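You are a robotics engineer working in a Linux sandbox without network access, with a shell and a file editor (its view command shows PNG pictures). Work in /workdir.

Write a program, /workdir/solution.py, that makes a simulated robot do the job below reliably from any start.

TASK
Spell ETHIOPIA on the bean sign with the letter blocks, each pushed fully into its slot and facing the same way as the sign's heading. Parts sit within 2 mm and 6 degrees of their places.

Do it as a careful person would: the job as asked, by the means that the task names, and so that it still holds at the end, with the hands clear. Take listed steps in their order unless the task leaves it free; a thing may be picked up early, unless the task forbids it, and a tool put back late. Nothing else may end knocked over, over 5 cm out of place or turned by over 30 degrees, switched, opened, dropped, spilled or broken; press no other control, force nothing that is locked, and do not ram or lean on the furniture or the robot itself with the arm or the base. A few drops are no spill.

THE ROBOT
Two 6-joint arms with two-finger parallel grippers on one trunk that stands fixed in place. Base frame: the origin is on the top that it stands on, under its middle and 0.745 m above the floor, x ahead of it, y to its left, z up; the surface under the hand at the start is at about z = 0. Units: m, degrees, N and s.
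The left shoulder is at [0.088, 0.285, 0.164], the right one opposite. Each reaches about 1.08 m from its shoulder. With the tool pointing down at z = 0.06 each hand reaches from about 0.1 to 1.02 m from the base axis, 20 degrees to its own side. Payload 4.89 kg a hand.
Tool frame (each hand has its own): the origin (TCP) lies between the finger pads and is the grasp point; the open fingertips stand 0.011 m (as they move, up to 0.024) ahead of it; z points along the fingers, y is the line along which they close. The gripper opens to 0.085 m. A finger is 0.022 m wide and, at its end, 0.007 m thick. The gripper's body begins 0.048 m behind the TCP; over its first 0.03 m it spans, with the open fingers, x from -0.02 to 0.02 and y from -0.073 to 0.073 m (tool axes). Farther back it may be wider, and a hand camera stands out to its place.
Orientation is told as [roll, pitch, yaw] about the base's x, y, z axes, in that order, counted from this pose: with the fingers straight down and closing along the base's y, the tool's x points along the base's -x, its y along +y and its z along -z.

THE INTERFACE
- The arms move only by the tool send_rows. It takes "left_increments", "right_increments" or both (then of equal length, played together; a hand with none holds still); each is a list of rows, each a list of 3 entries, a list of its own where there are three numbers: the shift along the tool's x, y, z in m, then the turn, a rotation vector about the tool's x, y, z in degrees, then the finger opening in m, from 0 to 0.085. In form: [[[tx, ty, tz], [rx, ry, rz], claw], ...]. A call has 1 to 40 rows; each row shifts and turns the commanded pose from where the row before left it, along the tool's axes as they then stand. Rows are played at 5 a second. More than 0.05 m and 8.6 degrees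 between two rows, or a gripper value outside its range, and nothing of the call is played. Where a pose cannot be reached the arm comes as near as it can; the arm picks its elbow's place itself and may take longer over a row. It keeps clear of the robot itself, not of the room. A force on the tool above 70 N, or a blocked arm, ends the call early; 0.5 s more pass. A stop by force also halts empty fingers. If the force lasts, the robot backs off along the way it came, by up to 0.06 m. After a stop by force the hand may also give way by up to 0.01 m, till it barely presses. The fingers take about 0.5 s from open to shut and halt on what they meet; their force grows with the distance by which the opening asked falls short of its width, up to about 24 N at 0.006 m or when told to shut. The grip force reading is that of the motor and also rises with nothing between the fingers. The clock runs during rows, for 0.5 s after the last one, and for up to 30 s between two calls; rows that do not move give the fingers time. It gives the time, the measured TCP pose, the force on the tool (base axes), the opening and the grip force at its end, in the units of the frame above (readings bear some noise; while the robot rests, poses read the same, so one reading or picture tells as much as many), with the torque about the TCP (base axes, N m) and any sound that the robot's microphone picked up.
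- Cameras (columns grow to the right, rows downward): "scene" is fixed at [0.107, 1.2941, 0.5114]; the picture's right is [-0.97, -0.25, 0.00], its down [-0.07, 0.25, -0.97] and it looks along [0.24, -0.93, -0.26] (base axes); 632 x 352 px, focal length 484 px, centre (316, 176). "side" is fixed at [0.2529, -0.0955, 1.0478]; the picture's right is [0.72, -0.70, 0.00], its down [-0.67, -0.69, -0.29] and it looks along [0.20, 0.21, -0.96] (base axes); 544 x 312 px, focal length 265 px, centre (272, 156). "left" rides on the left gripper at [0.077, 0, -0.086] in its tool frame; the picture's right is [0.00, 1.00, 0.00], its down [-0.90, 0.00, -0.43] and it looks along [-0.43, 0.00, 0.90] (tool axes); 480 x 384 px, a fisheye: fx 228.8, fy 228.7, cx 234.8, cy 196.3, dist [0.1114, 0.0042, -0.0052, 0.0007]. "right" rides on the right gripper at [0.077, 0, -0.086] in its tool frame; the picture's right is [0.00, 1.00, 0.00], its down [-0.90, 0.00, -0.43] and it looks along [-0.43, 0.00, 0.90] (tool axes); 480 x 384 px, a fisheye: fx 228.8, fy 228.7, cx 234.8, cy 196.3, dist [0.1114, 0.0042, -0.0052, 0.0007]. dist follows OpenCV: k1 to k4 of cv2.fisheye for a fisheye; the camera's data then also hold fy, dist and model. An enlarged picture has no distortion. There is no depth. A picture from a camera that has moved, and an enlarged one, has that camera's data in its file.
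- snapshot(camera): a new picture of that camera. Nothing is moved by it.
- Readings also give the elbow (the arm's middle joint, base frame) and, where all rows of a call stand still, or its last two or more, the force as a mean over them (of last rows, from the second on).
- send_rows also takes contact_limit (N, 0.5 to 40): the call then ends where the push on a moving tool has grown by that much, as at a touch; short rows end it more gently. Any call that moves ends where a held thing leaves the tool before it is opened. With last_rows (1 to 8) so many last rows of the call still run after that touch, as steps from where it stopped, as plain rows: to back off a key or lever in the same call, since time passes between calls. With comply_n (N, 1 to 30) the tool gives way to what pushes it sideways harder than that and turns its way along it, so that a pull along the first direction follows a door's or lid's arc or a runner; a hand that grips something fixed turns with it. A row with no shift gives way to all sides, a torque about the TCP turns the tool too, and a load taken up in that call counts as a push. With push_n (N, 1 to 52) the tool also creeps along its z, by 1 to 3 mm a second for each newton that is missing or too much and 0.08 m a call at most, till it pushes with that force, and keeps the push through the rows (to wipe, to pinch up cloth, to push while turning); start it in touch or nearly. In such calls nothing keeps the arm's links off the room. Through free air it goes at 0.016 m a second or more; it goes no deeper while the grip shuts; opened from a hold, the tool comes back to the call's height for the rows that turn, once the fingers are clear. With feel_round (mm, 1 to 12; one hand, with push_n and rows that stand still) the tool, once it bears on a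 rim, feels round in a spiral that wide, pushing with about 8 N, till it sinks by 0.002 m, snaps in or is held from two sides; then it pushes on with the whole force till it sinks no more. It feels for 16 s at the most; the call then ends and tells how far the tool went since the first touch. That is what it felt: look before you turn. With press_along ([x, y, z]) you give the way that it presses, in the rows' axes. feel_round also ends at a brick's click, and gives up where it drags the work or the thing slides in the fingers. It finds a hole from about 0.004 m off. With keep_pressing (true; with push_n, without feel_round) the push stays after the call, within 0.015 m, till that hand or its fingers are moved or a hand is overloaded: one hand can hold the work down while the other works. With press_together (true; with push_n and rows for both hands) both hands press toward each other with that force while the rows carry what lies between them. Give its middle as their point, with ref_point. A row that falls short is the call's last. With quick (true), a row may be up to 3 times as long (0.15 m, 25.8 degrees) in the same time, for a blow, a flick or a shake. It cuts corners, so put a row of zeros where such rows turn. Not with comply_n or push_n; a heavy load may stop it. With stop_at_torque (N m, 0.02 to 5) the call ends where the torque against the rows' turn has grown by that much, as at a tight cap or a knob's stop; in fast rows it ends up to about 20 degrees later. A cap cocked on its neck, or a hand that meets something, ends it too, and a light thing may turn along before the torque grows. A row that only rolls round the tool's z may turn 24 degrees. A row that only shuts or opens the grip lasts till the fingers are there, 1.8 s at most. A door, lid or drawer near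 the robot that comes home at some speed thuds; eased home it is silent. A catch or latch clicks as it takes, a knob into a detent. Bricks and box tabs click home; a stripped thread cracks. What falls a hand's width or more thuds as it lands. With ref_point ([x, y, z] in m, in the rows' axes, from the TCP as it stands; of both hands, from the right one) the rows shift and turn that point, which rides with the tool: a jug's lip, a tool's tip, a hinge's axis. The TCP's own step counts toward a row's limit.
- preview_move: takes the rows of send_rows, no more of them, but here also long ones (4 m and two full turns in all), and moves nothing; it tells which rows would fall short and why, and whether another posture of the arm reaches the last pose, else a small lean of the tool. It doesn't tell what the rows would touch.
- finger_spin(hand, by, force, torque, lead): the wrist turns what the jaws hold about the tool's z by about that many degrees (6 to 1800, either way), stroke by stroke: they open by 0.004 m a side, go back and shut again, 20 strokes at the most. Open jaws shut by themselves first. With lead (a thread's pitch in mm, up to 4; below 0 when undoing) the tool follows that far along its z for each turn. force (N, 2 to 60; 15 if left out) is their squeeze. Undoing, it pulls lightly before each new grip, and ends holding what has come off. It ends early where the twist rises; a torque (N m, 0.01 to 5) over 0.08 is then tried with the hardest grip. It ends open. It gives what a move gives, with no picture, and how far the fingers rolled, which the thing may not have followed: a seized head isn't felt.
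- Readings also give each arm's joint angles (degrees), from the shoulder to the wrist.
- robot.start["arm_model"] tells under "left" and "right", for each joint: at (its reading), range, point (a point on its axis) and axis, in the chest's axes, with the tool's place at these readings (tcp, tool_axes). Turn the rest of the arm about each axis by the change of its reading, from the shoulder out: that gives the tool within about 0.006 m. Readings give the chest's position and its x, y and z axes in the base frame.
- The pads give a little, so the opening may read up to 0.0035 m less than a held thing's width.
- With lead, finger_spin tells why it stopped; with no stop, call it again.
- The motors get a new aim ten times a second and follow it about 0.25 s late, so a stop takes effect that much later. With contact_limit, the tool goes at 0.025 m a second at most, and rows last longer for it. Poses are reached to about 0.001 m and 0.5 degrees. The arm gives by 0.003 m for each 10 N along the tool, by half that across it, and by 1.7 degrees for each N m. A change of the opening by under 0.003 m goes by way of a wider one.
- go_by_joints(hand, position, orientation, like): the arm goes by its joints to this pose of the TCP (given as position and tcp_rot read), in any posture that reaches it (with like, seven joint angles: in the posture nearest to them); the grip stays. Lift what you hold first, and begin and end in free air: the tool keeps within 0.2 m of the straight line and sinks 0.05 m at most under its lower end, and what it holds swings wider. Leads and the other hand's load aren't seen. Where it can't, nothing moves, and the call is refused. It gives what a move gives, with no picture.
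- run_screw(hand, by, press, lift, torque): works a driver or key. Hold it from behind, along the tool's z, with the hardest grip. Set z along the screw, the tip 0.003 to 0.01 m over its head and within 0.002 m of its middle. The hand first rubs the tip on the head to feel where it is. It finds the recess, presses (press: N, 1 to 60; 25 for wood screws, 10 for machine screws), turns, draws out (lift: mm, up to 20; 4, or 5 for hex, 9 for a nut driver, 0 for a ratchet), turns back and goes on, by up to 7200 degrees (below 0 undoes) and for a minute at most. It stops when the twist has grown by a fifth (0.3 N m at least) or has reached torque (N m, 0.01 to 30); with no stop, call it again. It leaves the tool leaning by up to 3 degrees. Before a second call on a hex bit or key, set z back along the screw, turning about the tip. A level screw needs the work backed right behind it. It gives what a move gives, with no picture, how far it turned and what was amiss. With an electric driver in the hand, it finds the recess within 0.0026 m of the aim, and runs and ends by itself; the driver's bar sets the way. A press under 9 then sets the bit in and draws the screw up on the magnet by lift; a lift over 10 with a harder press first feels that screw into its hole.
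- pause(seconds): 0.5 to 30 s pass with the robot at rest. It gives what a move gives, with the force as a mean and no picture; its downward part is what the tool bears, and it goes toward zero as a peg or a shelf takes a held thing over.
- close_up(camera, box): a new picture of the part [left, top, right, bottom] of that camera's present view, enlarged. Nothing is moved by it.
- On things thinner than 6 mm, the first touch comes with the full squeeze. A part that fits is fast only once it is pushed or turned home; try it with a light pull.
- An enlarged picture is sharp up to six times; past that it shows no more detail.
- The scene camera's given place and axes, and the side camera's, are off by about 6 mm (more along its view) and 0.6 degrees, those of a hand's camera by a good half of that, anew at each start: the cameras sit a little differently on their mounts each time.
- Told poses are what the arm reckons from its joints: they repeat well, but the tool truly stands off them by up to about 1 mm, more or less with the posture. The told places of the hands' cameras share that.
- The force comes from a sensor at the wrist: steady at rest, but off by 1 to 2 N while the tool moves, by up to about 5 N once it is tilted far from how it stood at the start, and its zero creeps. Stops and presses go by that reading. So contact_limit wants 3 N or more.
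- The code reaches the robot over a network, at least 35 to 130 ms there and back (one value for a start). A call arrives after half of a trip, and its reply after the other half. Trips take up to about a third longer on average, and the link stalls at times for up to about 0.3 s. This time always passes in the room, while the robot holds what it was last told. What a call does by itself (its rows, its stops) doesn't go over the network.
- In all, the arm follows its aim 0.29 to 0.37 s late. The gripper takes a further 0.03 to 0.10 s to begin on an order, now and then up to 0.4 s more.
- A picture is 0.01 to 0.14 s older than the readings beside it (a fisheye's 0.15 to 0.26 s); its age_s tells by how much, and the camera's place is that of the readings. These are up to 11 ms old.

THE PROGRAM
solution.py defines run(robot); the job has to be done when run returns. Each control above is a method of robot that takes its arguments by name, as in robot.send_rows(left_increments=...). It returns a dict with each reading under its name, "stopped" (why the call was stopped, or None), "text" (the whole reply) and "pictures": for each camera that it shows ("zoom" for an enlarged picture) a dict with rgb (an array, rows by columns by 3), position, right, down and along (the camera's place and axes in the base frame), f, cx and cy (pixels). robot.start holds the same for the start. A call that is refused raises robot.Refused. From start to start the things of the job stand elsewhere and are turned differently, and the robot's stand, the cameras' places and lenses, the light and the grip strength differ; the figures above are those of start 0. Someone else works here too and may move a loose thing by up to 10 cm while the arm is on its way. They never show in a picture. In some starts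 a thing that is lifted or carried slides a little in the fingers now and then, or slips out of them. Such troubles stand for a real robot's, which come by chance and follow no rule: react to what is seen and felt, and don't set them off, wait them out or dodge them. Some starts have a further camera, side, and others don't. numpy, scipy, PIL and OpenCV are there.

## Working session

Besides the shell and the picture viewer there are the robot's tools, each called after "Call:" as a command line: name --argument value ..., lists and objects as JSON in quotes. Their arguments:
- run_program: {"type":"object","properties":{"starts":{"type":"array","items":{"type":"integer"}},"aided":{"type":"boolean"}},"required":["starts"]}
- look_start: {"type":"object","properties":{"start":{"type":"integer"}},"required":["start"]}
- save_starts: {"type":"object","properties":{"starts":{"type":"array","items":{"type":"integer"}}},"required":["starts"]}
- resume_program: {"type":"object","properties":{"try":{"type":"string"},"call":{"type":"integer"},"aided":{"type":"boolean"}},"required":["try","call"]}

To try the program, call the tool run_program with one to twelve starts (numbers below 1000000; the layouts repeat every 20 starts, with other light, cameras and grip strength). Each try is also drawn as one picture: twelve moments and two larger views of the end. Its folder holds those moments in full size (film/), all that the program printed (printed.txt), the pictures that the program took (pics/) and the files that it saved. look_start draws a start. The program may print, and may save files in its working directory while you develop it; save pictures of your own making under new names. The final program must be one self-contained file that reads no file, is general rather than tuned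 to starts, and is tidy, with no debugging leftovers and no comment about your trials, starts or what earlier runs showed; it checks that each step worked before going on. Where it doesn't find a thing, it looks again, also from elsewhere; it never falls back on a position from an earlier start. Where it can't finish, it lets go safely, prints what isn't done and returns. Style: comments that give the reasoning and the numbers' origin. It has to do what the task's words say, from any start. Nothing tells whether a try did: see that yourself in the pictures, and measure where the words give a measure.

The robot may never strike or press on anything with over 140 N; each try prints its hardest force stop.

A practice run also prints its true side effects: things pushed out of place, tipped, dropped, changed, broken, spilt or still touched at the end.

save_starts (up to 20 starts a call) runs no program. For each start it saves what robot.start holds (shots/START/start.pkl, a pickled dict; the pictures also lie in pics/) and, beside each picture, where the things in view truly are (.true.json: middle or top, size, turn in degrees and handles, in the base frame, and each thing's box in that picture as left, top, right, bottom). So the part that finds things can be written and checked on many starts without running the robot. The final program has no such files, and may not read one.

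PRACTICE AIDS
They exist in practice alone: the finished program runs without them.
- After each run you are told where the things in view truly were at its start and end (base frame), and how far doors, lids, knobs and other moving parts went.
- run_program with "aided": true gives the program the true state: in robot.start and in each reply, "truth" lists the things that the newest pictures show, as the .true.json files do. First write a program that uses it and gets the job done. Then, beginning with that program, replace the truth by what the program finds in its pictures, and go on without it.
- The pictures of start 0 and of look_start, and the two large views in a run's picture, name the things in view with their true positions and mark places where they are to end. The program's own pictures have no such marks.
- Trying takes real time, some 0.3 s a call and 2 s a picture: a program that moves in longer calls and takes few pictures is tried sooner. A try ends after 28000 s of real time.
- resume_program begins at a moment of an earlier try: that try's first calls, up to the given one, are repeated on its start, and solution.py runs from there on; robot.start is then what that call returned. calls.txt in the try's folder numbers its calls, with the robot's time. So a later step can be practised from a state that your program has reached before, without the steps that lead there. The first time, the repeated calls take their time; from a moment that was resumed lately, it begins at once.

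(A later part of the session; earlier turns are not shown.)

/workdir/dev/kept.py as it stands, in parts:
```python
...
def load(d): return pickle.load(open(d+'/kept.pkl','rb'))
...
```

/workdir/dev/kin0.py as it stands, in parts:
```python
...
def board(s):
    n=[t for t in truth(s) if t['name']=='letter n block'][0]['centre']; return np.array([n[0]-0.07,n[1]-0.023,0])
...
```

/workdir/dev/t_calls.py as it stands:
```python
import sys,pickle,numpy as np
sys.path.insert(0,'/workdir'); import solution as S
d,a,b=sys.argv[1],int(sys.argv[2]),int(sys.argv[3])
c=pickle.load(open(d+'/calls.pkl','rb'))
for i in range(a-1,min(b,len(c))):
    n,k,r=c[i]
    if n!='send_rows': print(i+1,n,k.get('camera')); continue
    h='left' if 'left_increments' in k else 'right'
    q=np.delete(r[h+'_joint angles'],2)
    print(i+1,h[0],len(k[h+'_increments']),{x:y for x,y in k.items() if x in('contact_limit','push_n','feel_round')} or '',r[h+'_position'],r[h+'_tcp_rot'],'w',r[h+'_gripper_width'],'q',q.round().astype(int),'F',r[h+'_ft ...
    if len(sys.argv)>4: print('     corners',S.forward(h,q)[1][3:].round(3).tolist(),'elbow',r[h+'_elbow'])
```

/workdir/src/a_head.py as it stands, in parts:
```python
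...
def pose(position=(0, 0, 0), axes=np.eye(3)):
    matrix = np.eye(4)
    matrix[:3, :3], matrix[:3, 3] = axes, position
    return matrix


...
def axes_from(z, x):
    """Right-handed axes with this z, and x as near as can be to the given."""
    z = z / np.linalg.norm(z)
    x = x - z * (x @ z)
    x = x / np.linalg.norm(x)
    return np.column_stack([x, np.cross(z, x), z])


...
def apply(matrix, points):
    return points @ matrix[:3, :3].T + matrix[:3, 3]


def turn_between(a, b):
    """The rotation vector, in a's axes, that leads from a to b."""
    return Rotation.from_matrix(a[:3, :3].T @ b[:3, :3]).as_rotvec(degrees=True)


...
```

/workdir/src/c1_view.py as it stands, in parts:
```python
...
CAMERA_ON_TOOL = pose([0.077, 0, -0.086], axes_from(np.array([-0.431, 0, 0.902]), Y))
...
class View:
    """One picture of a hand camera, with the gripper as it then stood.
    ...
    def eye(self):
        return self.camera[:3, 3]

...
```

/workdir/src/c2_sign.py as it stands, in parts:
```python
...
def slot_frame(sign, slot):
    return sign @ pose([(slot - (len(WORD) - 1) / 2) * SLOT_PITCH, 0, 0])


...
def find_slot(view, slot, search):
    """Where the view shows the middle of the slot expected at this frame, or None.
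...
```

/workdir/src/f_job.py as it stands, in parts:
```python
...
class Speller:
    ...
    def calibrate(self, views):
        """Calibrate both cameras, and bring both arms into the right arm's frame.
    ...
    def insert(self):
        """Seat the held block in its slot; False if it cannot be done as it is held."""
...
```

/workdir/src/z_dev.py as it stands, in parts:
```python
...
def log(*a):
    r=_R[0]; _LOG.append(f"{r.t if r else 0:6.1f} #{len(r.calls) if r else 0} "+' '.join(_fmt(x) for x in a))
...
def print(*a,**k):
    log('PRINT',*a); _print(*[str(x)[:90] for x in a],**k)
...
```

```bash
cd /workdir && sed -n 26,120p src/c2_sign.py; python3 - <<'E'
import pickle,glob,numpy as np
for d in sorted(glob.glob('runs/010_*')):
    c=pickle.load(open(d+'/calls.pkl','rb')); o=[]
    for i,(n,k,r) in enumerate(c):
        if 'feel_round' in k:
            h='left' if 'left_increments' in k else 'right'; r0=c[i-1][2]; p=np.array(r0[h+'_position'])
            b=min((t for t in r0['truth'] if 'letter' in t['name']),key=lambda t:np.linalg.norm(t['centre']-p))
            sg=[t for cc in c[:i] for t in cc[2]['truth'] if t['name']=='bean sign'][-1]['centre']
            dy=(b['centre'][1]-sg[1]-0.1505+0.0215)%0.043-0.0215
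            o.append(f"{h[0]}({(b['centre'][0]-sg[0])*1000:.0f},{dy*1000:.1f},{(b['centre'][2]-0.074)*1000:.0f}) t{b['tilt']}")
    print(d[-7:],o)
c=pickle.load(open('runs/010_start39/calls.pkl','rb'))
last=None
for i in range(120,129):
    n,k,r=c[i]; t=[t['centre'] for t in r['truth'] if 'letter' in t['name']]
    print(i+1,n,r.get('left_position'),r.get('right_position'),[x for x in t if last and x not in last]); last=(last or [])+t
E
```

```text
def find_sign(view):
    """The sign's frame to a few millimetres from one view, or None.

    The sign is the place where eight dark spots at the slots' pitch lie in a
    row on reddish wood. It is taken to be read from the robot's side."""
    step = 0.002
    grid = plane_grid(pose([view.eye[0], view.eye[1], SIGN_TOP]), 0.45, 0.45, step)
    colours, free = view.colours(grid)
    red = cv2.GaussianBlur(colours[..., 0], (0, 0), 1)
    darker = cv2.morphologyEx(red, cv2.MORPH_BLACKHAT, np.ones((9, 9), np.uint8))
    wood = cv2.blur((colours[..., 0] - colours[..., 1] > 0.2) * np.float32(free), (15, 15))
    spots = np.minimum(darker, 0.5) * wood
    best = (0, None)
    for angle in range(-180, 0):
        along = heading(angle)[:2] * SLOT_PITCH / step
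        score = 0
        for place in np.arange(-3.5, 4, 0.5):   # the slots count for it, the webs between against
            shift = np.float32([[1, 0, -place * along[0]], [0, 1, -place * along[1]]])
            score = score + cv2.warpAffine(spots, shift, spots.shape[::-1]) * (1 if place % 1 else -1)
        score = cv2.GaussianBlur(score, (0, 0), 1.5)
        if score.max() > best[0]:
            best = (score.max(), pose(grid.reshape(-1, 3)[score.argmax()], axes_from(Z, heading(angle))))
    return best[1] if best[0] > 0.6 else None


def find_slot(view, slot, search):
    """Where the view shows the middle of the slot expected at this frame, or None.

    The opening is the rectangle whose four sides all step from dark to light."""
    step, reach = 0.00025, 4
    half = np.round(SLOT_HALF / step).astype(int)
    grid = plane_grid(slot @ pose([0, 0, SLOT_RIM]), *(SLOT_HALF + search + 2 * reach * step), step)
    colours, free = view.colours(grid)
    sight = view.eye - slot[:3, 3]
    if not free.all() or sight[2] < np.hypot(*sight[:2]):   # flatter than 45 degrees, the rim hides it
        return None
    red = cv2.GaussianBlur(colours[..., 0], (0, 0), 1.2)
    ends = cv2.blur(np.gradient(red, axis=1), (1, 2 * half[1] - 7))
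    sides = cv2.blur(np.gradient(red, axis=0), (2 * half[0] - 7, 1))
    steps = np.array([np.roll(ends, -half[0], 1), -np.roll(ends, half[0], 1),
                      np.roll(sides, -half[1], 0), -np.roll(sides, half[1], 0)])
    inside = np.s_[half[1] + 2 * reach:-half[1] - 2 * reach, half[0] + 2 * reach:-half[0] - 2 * reach]
    score = np.sqrt(np.maximum(steps, 0)).mean(axis=0)[inside]
    row, column = np.unravel_index(score.argmax(), score.shape)
    if steps[:, *inside][:, row, column].min() < 0.012:
        return None
    weights = np.maximum(score - 0.9 * score.max(), 0)
    return np.tensordot(weights, grid[inside], 2) / weights.sum()


def calibrate(views, sign):
    """Fit the sign's frame and a hand camera's mount to the slots in its views.

    The mount is off by some 4 mm and 0.4 degrees, which views at different
    yaws tell apart from the sign's own place. Returns the frame and the mount."""
    def unpack(numbers):
        for view in views:
            view.mount = pose(numbers[3:6], Rotation.from_rotvec(numbers[6:]).as_matrix())
        return sign @ pose([*numbers[:2], 0]) @ rotation(Z, np.degrees(numbers[2]))

    def misfit(numbers):   # in units of what is to be expected: 0.3 pixels for a slot
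        frame = unpack(numbers)
        errors = [(view.project(apply(slot_frame(frame, slot), SLOT_RIM * Z)) - pixel) / 0.3
                  for view, slot, pixel in sightings]
        return np.concatenate([numbers[3:] / np.repeat([0.004, 0.007], 3), *errors])

    numbers = np.zeros(9)
    for search in (0.016, 0.003):
        frame, sightings = unpack(numbers), []
        for view, slot in itertools.product(views, range(len(WORD))):
            middle = find_slot(view, slot_frame(frame, slot), search)
            if middle is not None:
                sightings.append((view, slot, view.project(middle)))
        numbers = least_squares(misfit, numbers, loss="soft_l1", x_scale=0.004).x
    if np.sum(np.abs(misfit(numbers)[6:]).reshape(-1, 2).max(axis=1) < 3) < 12:
        raise Setback(f"the {views[0].hand} camera sees too few of the sign's slots")
    return unpack(numbers), views[0].mount


def heading_is_in_front(views, sign):
    """Whether the heading is on the side of the sign that the frame takes for its front.

    The heading is a black strip with white letters; the other side is bare wood."""
    back = plane_grid(sign @ pose([0, 0.035, -0.018], axes_from(Y, X)), 0.12, 0.008, 0.004)
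    reds = [np.median((colours[..., 0] - colours[..., 2])[free]) for view in views
            if (view.eye - sign[:3, 3]) @ sign[:3, 1] > 0.15
            for colours, free in [view.colours(back)] if free.mean() > 0.3]
    return not reds or np.median(reds) > 0.15


_start0 ['l(1,-0.5,10) t1', 'l(1,-0.5,10) t1', 'l(2,-0.5,10) t1']
_start2 ['l(-3,-1.5,12) t1', 'l(-1,-0.5,5) t1', 'l(0,-0.5,10) t1', 'l(1,-0.5,10) t1']
start21 []
start23 ['l(1,-0.5,10) t1', 'l(1,-1.5,10) t1', 'l(1,-0.5,10) t1', 'l(1,-0.5,10) t1']
start25 ['l(1,-0.5,10) t1', 'l(1,-0.5,8) t2', 'l(1,-1.5,10) t1']
start38 ['l(2,-5.5,12) t38', 'l(2,-3.5,13) t35', 'l(1,-5.5,12) t35', 'l(2,-4.5,12) t37', 'l(1,0.5,10) t1']
start39 []
_start4 ['l(-1,-5.5,7) t30']
121 send_rows [0.2747, 0.1878, 0.1089] [0.2423, -0.2118, 0.6332] []
122 send_rows [0.2748, 0.1874, 0.1086] [0.2422, -0.2119, 0.6332] []
123 send_rows [0.2748, 0.1874, 0.1085] [0.2422, -0.2118, 0.6332] []
124 send_rows [0.2739, 0.188, 0.1909] [0.2422, -0.2118, 0.6332] []
125 snapshot None None []
126 send_rows [0.274, 0.1884, 0.1952] [0.2423, -0.2118, 0.6332] []
127 send_rows [0.5029, -0.0404, 0.0757] [0.2422, -0.2118, 0.6332] [[0.529, 0.004, 0.008]]
128 snapshot None None [[0.53, 0.006, 0.008]]
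129 send_rows [0.5027, -0.041, 0.1957] [0.2423, -0.2118, 0.6332] [[0.546, 0.044, 0.008]]
```

```bash
cd /workdir && python3 - <<'E'
import pickle,glob,numpy as np,re,collections
np.set_printoptions(precision=2,suppress=True,linewidth=200)
A=collections.defaultdict(list)
for d in sorted(glob.glob('runs/010_*')):
    c=pickle.load(open(d+'/calls.pkl','rb'))
    for l in open(d+'/dev.txt'):
        m=re.search(r'#(\d+) above \[(\S+) (\S+) (\S+)\]',l)
        if not m: continue
        i=int(m[1])-1; n,k,r=c[i]
        if 'contact_limit' not in k: continue
        h='left' if 'left_increments' in k else 'right'
        P=np.array([c[j][2][h+'_position'] for j in range(i-3,i+2)])*1000
        goal=P[3]-np.array([float(x) for x in m.groups()[1:]])
        r0=c[i-1][2]; p=np.array(r0[h+'_position'])
        b=min((t for t in r0['truth'] if 'letter' in t['name']),key=lambda t:np.linalg.norm(t['centre']-p))
        sg=[t for cc in c[:i] for t in cc[2]['truth'] if t['name']=='bean sign'][-1]['centre']
        dy=(b['centre'][1]-sg[1]-0.1505+0.0215)%0.043-0.0215
        if b['tilt']<5: A[h].append([*(P-goal)[:,:2].ravel(),(b['centre'][0]-sg[0])*1000,dy*1000,P[3,2]-goal[2]>6,P[4,2]-goal[2]>6])
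for h,a in A.items():
    a=np.array(a); print(h,len(a),'(raised, 35mm, 20mm, touch, press, true block at 20mm, rim, rim after press)'); print(' mean',a.mean(0)); print(' std ',a.std(0))
    print(' true minus tracking',(a[:,10:12]-a[:,4:6]).mean(0),(a[:,10:12]-a[:,4:6]).std(0))
E
```

```text
left 38 (raised, 35mm, 20mm, touch, press, true block at 20mm, rim, rim after press)
 mean [ 0.07  0.22 -0.02 -0.04 -0.08  0.02  0.24  0.04  0.27 -0.08 -0.29 -0.34  0.79  0.34]
 std  [0.43 0.44 0.45 0.35 0.44 0.36 0.56 0.33 0.58 0.41 1.25 0.81 0.41 0.47]
 true minus tracking [-0.21 -0.36] [1.4  0.66]
right 21 (raised, 35mm, 20mm, touch, press, true block at 20mm, rim, rim after press)
 mean [ 0.08 -0.2  -0.12  0.11  0.11 -0.    0.15  0.07  0.28  0.12  0.05  0.12  0.14  0.  ]
 std  [0.34 0.41 0.35 0.43 0.43 0.3  0.4  0.31 0.38 0.26 0.65 0.65 0.35 0.  ]
 true minus tracking [-0.06  0.12] [0.46 0.64]
```

```bash
cd /workdir && python3 - <<'E'
import pickle,glob,numpy as np,re,collections,sys
sys.path.insert(0,'dev'); import kin0
np.set_printoptions(precision=2,suppress=True,linewidth=200)
for d in sorted(glob.glob('runs/00[57]_*'))[:18]:
    m=pickle.load(open(d+'/cal.pkl','rb')); b=kin0.board(int(d.split('start')[1])%20)-[0.06,0,0]
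    print(d[-7:],*[f"{h[0]} {((m[h][0][:2,3]-b[:2])*1000).round(1)} yaw {np.degrees(np.arctan2(m[h][0][1,0],m[h][0][0,0]))+90:.2f}" for h in m])
for d in sorted(glob.glob('runs/010_*')):
    c=pickle.load(open(d+'/calls.pkl','rb')); o=[]
    for l in open(d+'/dev.txt'):
        m=re.search(r'#(\d+) above \[(\S+) (\S+) (\S+)\]',l)
        if not m: continue
        i=int(m[1])-1; n,k,r=c[i]
        if 'contact_limit' not in k: continue
        h='left' if 'left_increments' in k else 'right'
        goal=np.array(r[h+'_position'])*1000-np.array([float(x) for x in m.groups()[1:]])
        r0=c[i-1][2]; p=np.array(r0[h+'_position']); tr=p*1000-goal
        b=min((t for t in r0['truth'] if 'letter' in t['name']),key=lambda t:np.linalg.norm(t['centre']-p))
        sg=[t for cc in c[:i] for t in cc[2]['truth'] if t['name']=='bean sign'][-1]['centre']
        dy=(b['centre'][1]-sg[1]-0.1505+0.0215)%0.043-0.0215; slot=round((sg[1]+0.1505-b['centre'][1])/0.043)
        if b['tilt']<5: o.append(f"{h[0]}{slot}{'+' if r[h+'_tcp_rot'][2]>0 else '-'}({(b['centre'][0]-sg[0])*1000-tr[0]:.1f},{dy*1000-tr[1]:.1f}){'R' if float(m[4])>6 else ''}")
    print(d[-7:],*sorted(o))
E
```

```text
_start0 r [0.1 0.4] yaw 0.01 l [ 2.6 -0.7] yaw -0.00
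start13 r [1.1 0.5] yaw -0.05 l [ 1.  -1.5] yaw 0.03
start15 r [ 0.3 -0.1] yaw -0.02 l [-0.5 -1.6] yaw -0.02
start17 r [-0.4 -0.1] yaw -0.04 l [-1.3 -1.6] yaw -0.01
_start4 r [-0.9 -0.2] yaw -0.04 l [-1.7 -1.9] yaw -0.02
_start8 r [-0.3  0.9] yaw -0.21 l [1.5 0.7] yaw -0.08
start21 r [-0.3  0.1] yaw -0.03 l [-1.1 -1.6] yaw 0.02
start22 r [-1.9  0.7] yaw 0.10 l [-0.2  2.3] yaw -0.00
start23 r [-0.8 -0.1] yaw 0.02 l [0.6 0.4] yaw 0.04
start25 r [-0.4  0.3] yaw 0.07 l [ 0.7 -1.9] yaw -0.01
start26 r [-0.3  0.6] yaw 0.01 l [-1.8  2. ] yaw -0.01
start27 r [0.3 1. ] yaw -0.02 l [ 1.6 -0. ] yaw -0.00
start29 r [-0.7 -0.2] yaw -0.06 l [-2.5 -0.6] yaw 0.07
start30 r [-1.1 -0.4] yaw 0.00 l [-2.4  0.2] yaw -0.03
start31 r [-0.6  0.6] yaw 0.09 l [0.4 1.2] yaw 0.21
start32 r [0.3 0.4] yaw 0.00 l [ 1.8 -1.2] yaw 0.04
start34 r [0.4 0.9] yaw 0.01 l [ 1.6 -0.2] yaw 0.12
start36 r [0.4 0.2] yaw 0.04 l [ 0.8 -1.5] yaw 0.04
_start0 l2-(2.3,0.2)R l3+(2.3,0.2)R l4-(2.3,-0.3)R l5-(1.8,-0.5)R r0-(0.4,-0.4) r1-(0.6,-0.2) r6-(0.4,0.3) r7-(0.3,-0.2)
_start2 l0-(-1.9,-0.6)R l1-(0.1,0.4)R l2-(-0.9,0.1) l3-(-0.6,-0.3)R l4-(-3.0,-0.3)R l5-(-2.6,-0.7)R l6-(-1.3,-0.4)R l7-(-0.8,-1.1)R r0-(0.9,0.3)R
start21 l0-(-1.7,-0.2)R l1-(-1.1,-1.1)R l3-(-1.3,0.1)R r4-(-0.4,-0.2) r5-(-0.2,-0.7) r7-(-0.6,-0.7)R
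start23 l2-(1.0,-0.3)R l3-(1.4,-1.1)R l4-(0.9,-1.2)R l6-(1.0,-0.8)R l7-(0.6,-1.5)R r0-(0.7,-0.3) r1-(-0.7,-0.3) r5-(-0.3,-1.0)R
start25 l0-(0.3,-1.9)R l1-(0.9,-1.6)R l2-(-0.2,-1.2)R l3-(0.0,-0.2)R l4+(0.6,0.4) l5-(0.5,0.2)R l6-(1.5,-0.7)R l7-(0.6,-0.3)R
start38 l4-(1.1,-0.3)R r0-(-0.4,0.5) r1-(-0.3,1.0) r2-(-0.1,0.5) r3-(-0.3,0.5) r5-(0.0,1.5) r6-(-0.3,0.4) r7-(0.2,0.3)
start39 l2-(-0.6,0.4) l3-(-1.7,0.9) l4-(-1.0,0.8) l5-(-0.5,-0.4) l7-(-1.0,0.3) r0-(-0.6,0.0) r1-(-0.7,-0.1) r6-(-0.1,1.4)
_start4 l0-(-1.8,-0.5)R l3-(-1.9,0.1) l4-(-1.7,-0.8)R l7-(-1.8,0.3)R
```

```bash
cd /workdir && python3 - <<'E'
import pickle,glob,numpy as np,sys
sys.path.insert(0,'.'); import solution as S
np.set_printoptions(precision=2,suppress=True,linewidth=200)
for d in ['runs/005_start0','runs/007_start29']:
    L=pickle.load(open(d+'/log.pkl','rb')); m=pickle.load(open(d+'/cal.pkl','rb'))
    for h,tag,p,T in L['log']:
        told=S.pose(p['position'],S.axes_from(np.array(p['along']),np.array(p['right'])))
        r=T@S.CAMERA_ON_TOOL
        print(h,tag,np.degrees(np.arctan2(-T[1,0],-T[0,0])).round(),'world',(told[:3,3]-r[:3,3])*1000,'tool',T[:3,:3].T@(told[:3,3]-r[:3,3])*1000,S.turn_between(r,told))
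    print({h:(m[h][1][:3,3]*1000,S.turn_between(np.eye(4),m[h][1])) for h in m})
E
```

```text
right over -0.0 world [0.7  0.05 0.  ] tool [-0.7   0.05 -0.  ] [-0.01  0.03  0.03]
right survey -90.0 world [0.33 0.15 0.44] tool [ 0.15  0.34 -0.43] [0.02 0.07 0.08]
right survey -0.0 world [0.3  0.63 0.33] tool [-0.3   0.63 -0.33] [-0.03 -0.01  0.06]
right survey -0.0 world [0.75 0.25 0.67] tool [-0.75  0.25 -0.67] [ 0.06 -0.04 -0.03]
right survey 90.0 world [0.25 0.45 0.03] tool [-0.45 -0.25 -0.03] [ 0.09 -0.03  0.07]
right survey 150.0 world [-0.14  0.48  0.37] tool [-0.36 -0.35 -0.37] [ 0.07 -0.04  0.03]
right survey 160.0 world [-0.2   0.67  0.13] tool [-0.42 -0.56 -0.13] [ 0.1  -0.07  0.  ]
right survey 90.0 world [0.83 0.55 0.33] tool [-0.55 -0.83 -0.33] [0.09 0.09 0.11]
left survey 90.0 world [2.32 0.1  0.27] tool [-0.11 -2.32 -0.27] [ 0.11 -0.02 -0.01]
left survey 0.0 world [ 2.1  -0.16  0.47] tool [-2.1  -0.17 -0.46] [0.04 0.01 0.01]
left survey 0.0 world [ 2.45 -0.32  0.43] tool [-2.45 -0.32 -0.43] [ 0.03 -0.02  0.01]
left survey -90.0 world [ 2.05 -0.3   0.37] tool [-0.3   2.05 -0.36] [0.06 0.08 0.01]
left survey -150.0 world [ 1.97 -0.65  0.5 ] tool [ 1.39  1.55 -0.5 ] [ 0.05 -0.03  0.07]
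left survey -160.0 world [ 1.86 -0.3   0.4 ] tool [ 1.64  0.93 -0.41] [0.13 0.   0.01]
left survey -90.0 world [ 2.42 -0.45  0.33] tool [-0.45  2.42 -0.33] [ 0.03 -0.01  0.05]
{'right': (array([-2.67,  1.69, -5.7 ]), array([ 0.24, -0.04, -0.13])), 'left': (array([-0.49, -1.14,  6.85]), array([ 0.06, -0.16, -0.28]))}
right over -0.0 world [-0.3  -0.25  0.4 ] tool [ 0.3  -0.25 -0.4 ] [0.01 0.12 0.02]
right survey -90.0 world [-0.22 -1.05  0.57] tool [-1.05 -0.22 -0.57] [ 0.17  0.04 -0.01]
right survey -0.0 world [-0.15 -0.18  0.33] tool [ 0.15 -0.19 -0.33] [-0.01  0.06  0.01]
right survey -0.0 world [-0.05 -0.83  0.23] tool [ 0.05 -0.83 -0.23] [ 0.02 -0.01  0.04]
right survey 90.0 world [-0.16 -0.3   0.27] tool [ 0.3   0.16 -0.27] [-0.02  0.03 -0.03]
right survey 150.0 world [-0.73 -0.35  0.41] tool [-0.46  0.67 -0.4 ] [ 0.08 -0.06 -0.01]
right survey 160.0 world [-0.53 -0.34  0.13] tool [-0.38  0.5  -0.13] [-0.01 -0.1  -0.05]
right survey 90.0 world [-0.33 -0.15  0.64] tool [ 0.15  0.33 -0.64] [ 0.03  0.05 -0.  ]
left survey 90.0 world [-2.05 -0.3   0.57] tool [ 0.3   2.05 -0.57] [ 0.02 -0.01  0.04]
left survey -0.0 world [-1.75 -0.7   0.34] tool [ 1.75 -0.71 -0.34] [ 0.05  0.1  -0.  ]
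left survey -0.0 world [-2.25 -0.67  0.44] tool [ 2.25 -0.68 -0.44] [-0.    0.05  0.03]
left survey -90.0 world [-2.25 -0.95  0.27] tool [-0.95 -2.25 -0.26] [ 0.12  0.05 -0.03]
left survey -150.0 world [-2.33 -0.75  0.2 ] tool [-2.39 -0.51 -0.2 ] [ 0.06 -0.01 -0.03]
left survey -160.0 world [-2.19 -0.82  0.43] tool [-2.34  0.02 -0.43] [ 0.11 -0.08 -0.02]
left survey -90.0 world [-2.07 -0.85  0.14] tool [-0.85 -2.07 -0.13] [ 0.1  -0.04  0.02]
{'right': (array([-0.63, -1.35, -2.93]), array([-0.08, -0.13, -0.04])), 'left': (array([2.85, 1.37, 6.74]), array([-0.53, -0.26, -0.3 ]))}
```

```bash
cd /workdir && cat > dev/t_cal3.py <<'E'
import pickle,glob,numpy as np,sys
sys.path.insert(0,'.'); sys.path.insert(0,'dev'); import solution as S, kin0
np.set_printoptions(precision=2,suppress=True,linewidth=200)
E=[]
for d in sorted(glob.glob('runs/00[57]_*'))[:18]:
    L=pickle.load(open(d+'/log.pkl','rb')); m=pickle.load(open(d+'/cal.pkl','rb')); b=kin0.board(int(d.split('start')[1])%20)-[0.06,0,0]
    row=[]
    for h in S.HANDS:
        for variant in (0,1):
            V=[]
            for hh,tag,p,T in L['log']:
                if hh!=h: continue
                if variant: p=dict(p,position=S.apply(T,S.CAMERA_ON_TOOL[:3,3]))
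                V.append(S.View(h,p,T,0.085,np.eye(4),np.zeros(3)))
            f,mt=S.calibrate(V,m['right'][0])
            e=[np.linalg.norm(x-S.apply(S.slot_frame(f,s),S.SLOT_RIM*S.Z)) for v in V for s in range(8) for x in [S.find_slot(v,S.slot_frame(f,s),0.003)] if x is not None]
            row+=[*((f[:2,3]-b[:2])*1000),np.median(e)*1000]
    E.append(row); print(d[-7:],np.array(row).reshape(4,3).tolist().__repr__()[:0],np.array(row))
E=np.array(E); print('mean',E.mean(0)); print('std',E.std(0))
E
python3 dev/t_cal3.py
```

```text
_start0  [ 0.11  0.42  0.3  -0.22  0.22  0.23  2.56 -0.72  0.23  0.44 -0.71  0.26]
start13  [ 1.06  0.49  0.2   0.61  0.56  0.21  1.01 -1.52  0.18  0.24  0.3   0.19]
start15  [ 0.29 -0.1   0.32 -0.05  0.23  0.29 -0.54 -1.56  0.21 -0.22  0.2   0.24]
start17  [-0.37 -0.09  0.19 -0.83  0.12  0.21 -1.28 -1.6   0.22 -0.79 -0.15  0.19]
_start4  [-0.92 -0.22  0.32 -1.26  0.2   0.32 -1.71 -1.89  0.31 -0.69 -0.36  0.34]
_start8  [-0.25  0.97  0.29 -0.53  0.53  0.25  1.53  0.72  0.26 -0.68  0.26  0.28]
start21  [-0.28  0.13  0.36 -0.7   0.47  0.29 -1.1  -1.59  0.21 -0.68  0.02  0.22]
start22  [-1.93  0.71  0.24 -1.54  0.27  0.23 -0.16  2.3   0.16 -0.66  0.17  0.2 ]
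start23  [-0.78 -0.13  0.4  -0.99 -0.54  0.38  0.59  0.42  0.22 -1.21  0.29  0.19]
start25  [-0.42  0.26  0.23 -0.99  0.1   0.24  0.71 -1.87  0.27 -0.52  0.17  0.23]
start26  [-0.29  0.64  0.19  0.3   0.52  0.22 -1.79  2.01  0.21 -0.91 -0.35  0.22]
start27  [ 0.32  0.98  0.21  0.08  0.77  0.21  1.63 -0.01  0.36 -0.5   0.69  0.46]
start29  [-0.67 -0.21  0.15 -0.3   0.34  0.22 -2.47 -0.59  0.16 -0.39  0.16  0.2 ]
start30  [-1.11 -0.44  0.2  -0.78 -0.14  0.18 -2.42  0.16  0.22 -0.65 -0.48  0.25]
start31  [-0.63  0.56  0.21 -0.58  0.29  0.24  0.4   1.23  0.49 -0.45 -0.24  0.35]
start32  [ 0.35  0.42  0.19 -0.18  0.22  0.2   1.77 -1.24  0.24 -0.12  0.11  0.27]
start34  [ 0.38  0.9   0.19 -0.06  0.68  0.22  1.63 -0.16  0.31  0.13  0.95  0.2 ]
start36  [ 0.38  0.17  0.21 -0.12  0.5   0.16  0.77 -1.47  0.17 -0.52  0.35  0.29]
mean [-0.26  0.3   0.24 -0.45  0.3   0.24  0.06 -0.41  0.25 -0.45  0.08  0.25]
std [0.68 0.43 0.07 0.54 0.3  0.05 1.51 1.29 0.08 0.4  0.4  0.07]
```

```bash
cd /workdir && grep -B6 -m1 "no free way" runs/010_start21/dev.txt | cut -c1-120; python3 dev/t_calls.py runs/010_start21 196 202 | cut -c1-190; grep -B4 -m1 "no free way" runs/010_start25/dev.txt | cut -c1-120; n=$(grep -m1 "no free way" runs/010_start25/dev.txt | sed 's/.*#\([0-9]*\) .*/\1/'); python3 dev/t_calls.py runs/010_start25 $((n-2)) $((n+1)) | cut -c1-190; grep -B7 -A1 "21 mm apart" runs/010_start39/dev.txt | cut -c1-120;  grep -B5 "0 mm apart" runs/010_start2/dev.txt | cut -c1-120
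```

```text
 317.5 #192 held 0.55 [0.55 0.55 0.51] [0.0007 2.39]
 322.8 #195 held 0.54 [0.54 0.54 0.51] [0.0010 0.53]
 322.8 #196 taker 0.61 [-0.90 -0.31 1.10] [0.0015 2.42]
 328.6 #200 SOUND heard: thud
 329.3 #201 STOPPED stopped in row 1 (left hand): the held thing left the tool; the commanded pose is now the measured o
 329.3 #201 PRINT Looking again: stopped in row 1 (left hand): the held thing left the tool; the commanded pose is now t
 330.4 #202 PRINT Looking again: there is no free way for the left arm
196 close_up left
197 l 2  [0.4917, 0.0378, 0.2446] [-45.5, -0.5, -0.2] w 0.036 q [ 10   3 117 129  45  13] F [1.8, 0.3, -1.1] 
198 l 7 {'contact_limit': 5} [0.493, 0.0192, 0.2271] [-45.6, 0.0, 0.3] w 0.036 q [ 12   6 117 135  46  17] F [2.0, -0.1, -1.2] 
199 l 1  [0.4931, 0.0198, 0.2271] [-45.2, -0.1, 0.2] w 0.0158 q [ 12   6 117 134  46  17] F [1.7, 1.3, -0.7] 
200 r 1  [0.4953, -0.0216, 0.2088] [0.1, 45.6, -90.0] w 0.0475 q [ 12   7 118 137  46 106] F [0.9, 0.0, 1.2] 
201 r 5  [0.4952, -0.0225, 0.2092] [0.0, 45.6, -90.1] w 0.0475 q [ 12   7 118 137  46 106] F [1.0, 0.2, 1.6] in row 1 (left hand): the held thing left the tool; 
202 l 1  [0.4932, 0.02, 0.2278] [-45.4, 0.0, 0.3] w 0.0119 q [ 12   6 117 134  46  17] F [1.7, 0.2, -1.1] 
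 311.2 #175 above [-0.41 -0.42 10.83] (left hand): the force on the tool changed by as much
 313.0 #176 above [-0.51 -0.12 1.53] None
 313.0 #176 above [-0.51 -0.12 1.53] None
 315.7 #179 again I [0.61 0.61] [0.0011 1.85]
 315.7 #179 PRINT Looking again: there is no free way for the left arm
177 l 1  [0.1761, -0.0923, 0.1197] [0.0, 15.2, -90.1] w 0.0279 q [ 65  18 101 105  96 -24] F [-0.6, 0.2, 0.0] 
178 l 4  [0.1761, -0.0917, 0.1951] [0.0, 15.1, -90.1] w 0.0279 q [ 65  14  94  95  96 -24] F [0.0, 0.5, -0.7] 
179 snapshot left
180 l 25  [0.2175, 0.0171, 0.1996] [0.2, -0.1, 90.1] w 0.0853 q [ 50  -7 119 111  90 141] F [-0.3, 0.3, -0.3] 
 420.8 #258 PLAN None left 6.22 3 0.0360 0.05 0.00
 434.4 #260 again None [0.61 0.61] [0.0004 0.68]
 441.3 #265 held 0.51 [0.51 0.51 0.51] [0.0020 1.61]
 446.1 #267 held 0.49 [0.49 0.46 0.49] [0.0026 0.26]
 450.4 #270 held 0.51 [0.51 0.51 0.51] [0.0086 23.09]
 456.5 #274 held 0.50 [0.50 0.49 0.49] [0.0007 0.65]
 456.5 #275 taker 0.44 [1.24 2.71 0.15] [0.0030 2.12]
 464.6 #280 PRINT Looking again: the right fingers are 21 mm apart, not 16
 474.0 #282 STOPPED stopped in row 24 (left hand): the held thing left the tool; the commanded pose is now the measured 
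 273.4 #159 above [0.13 -0.67 0.0064] None
 273.4 #159 above [0.13 -0.67 0.0064] None
 276.9 #162 again T [0.58 0.61] [0.0015 4.74]
 276.9 #162 PLAN I left 6.73 3 0.0360 0.0460 15.00
 282.7 #165 again I [0.60 0.60] [0.0008 2.24]
 289.0 #169 PRINT Looking again: the left fingers are 0 mm apart, not 36
```

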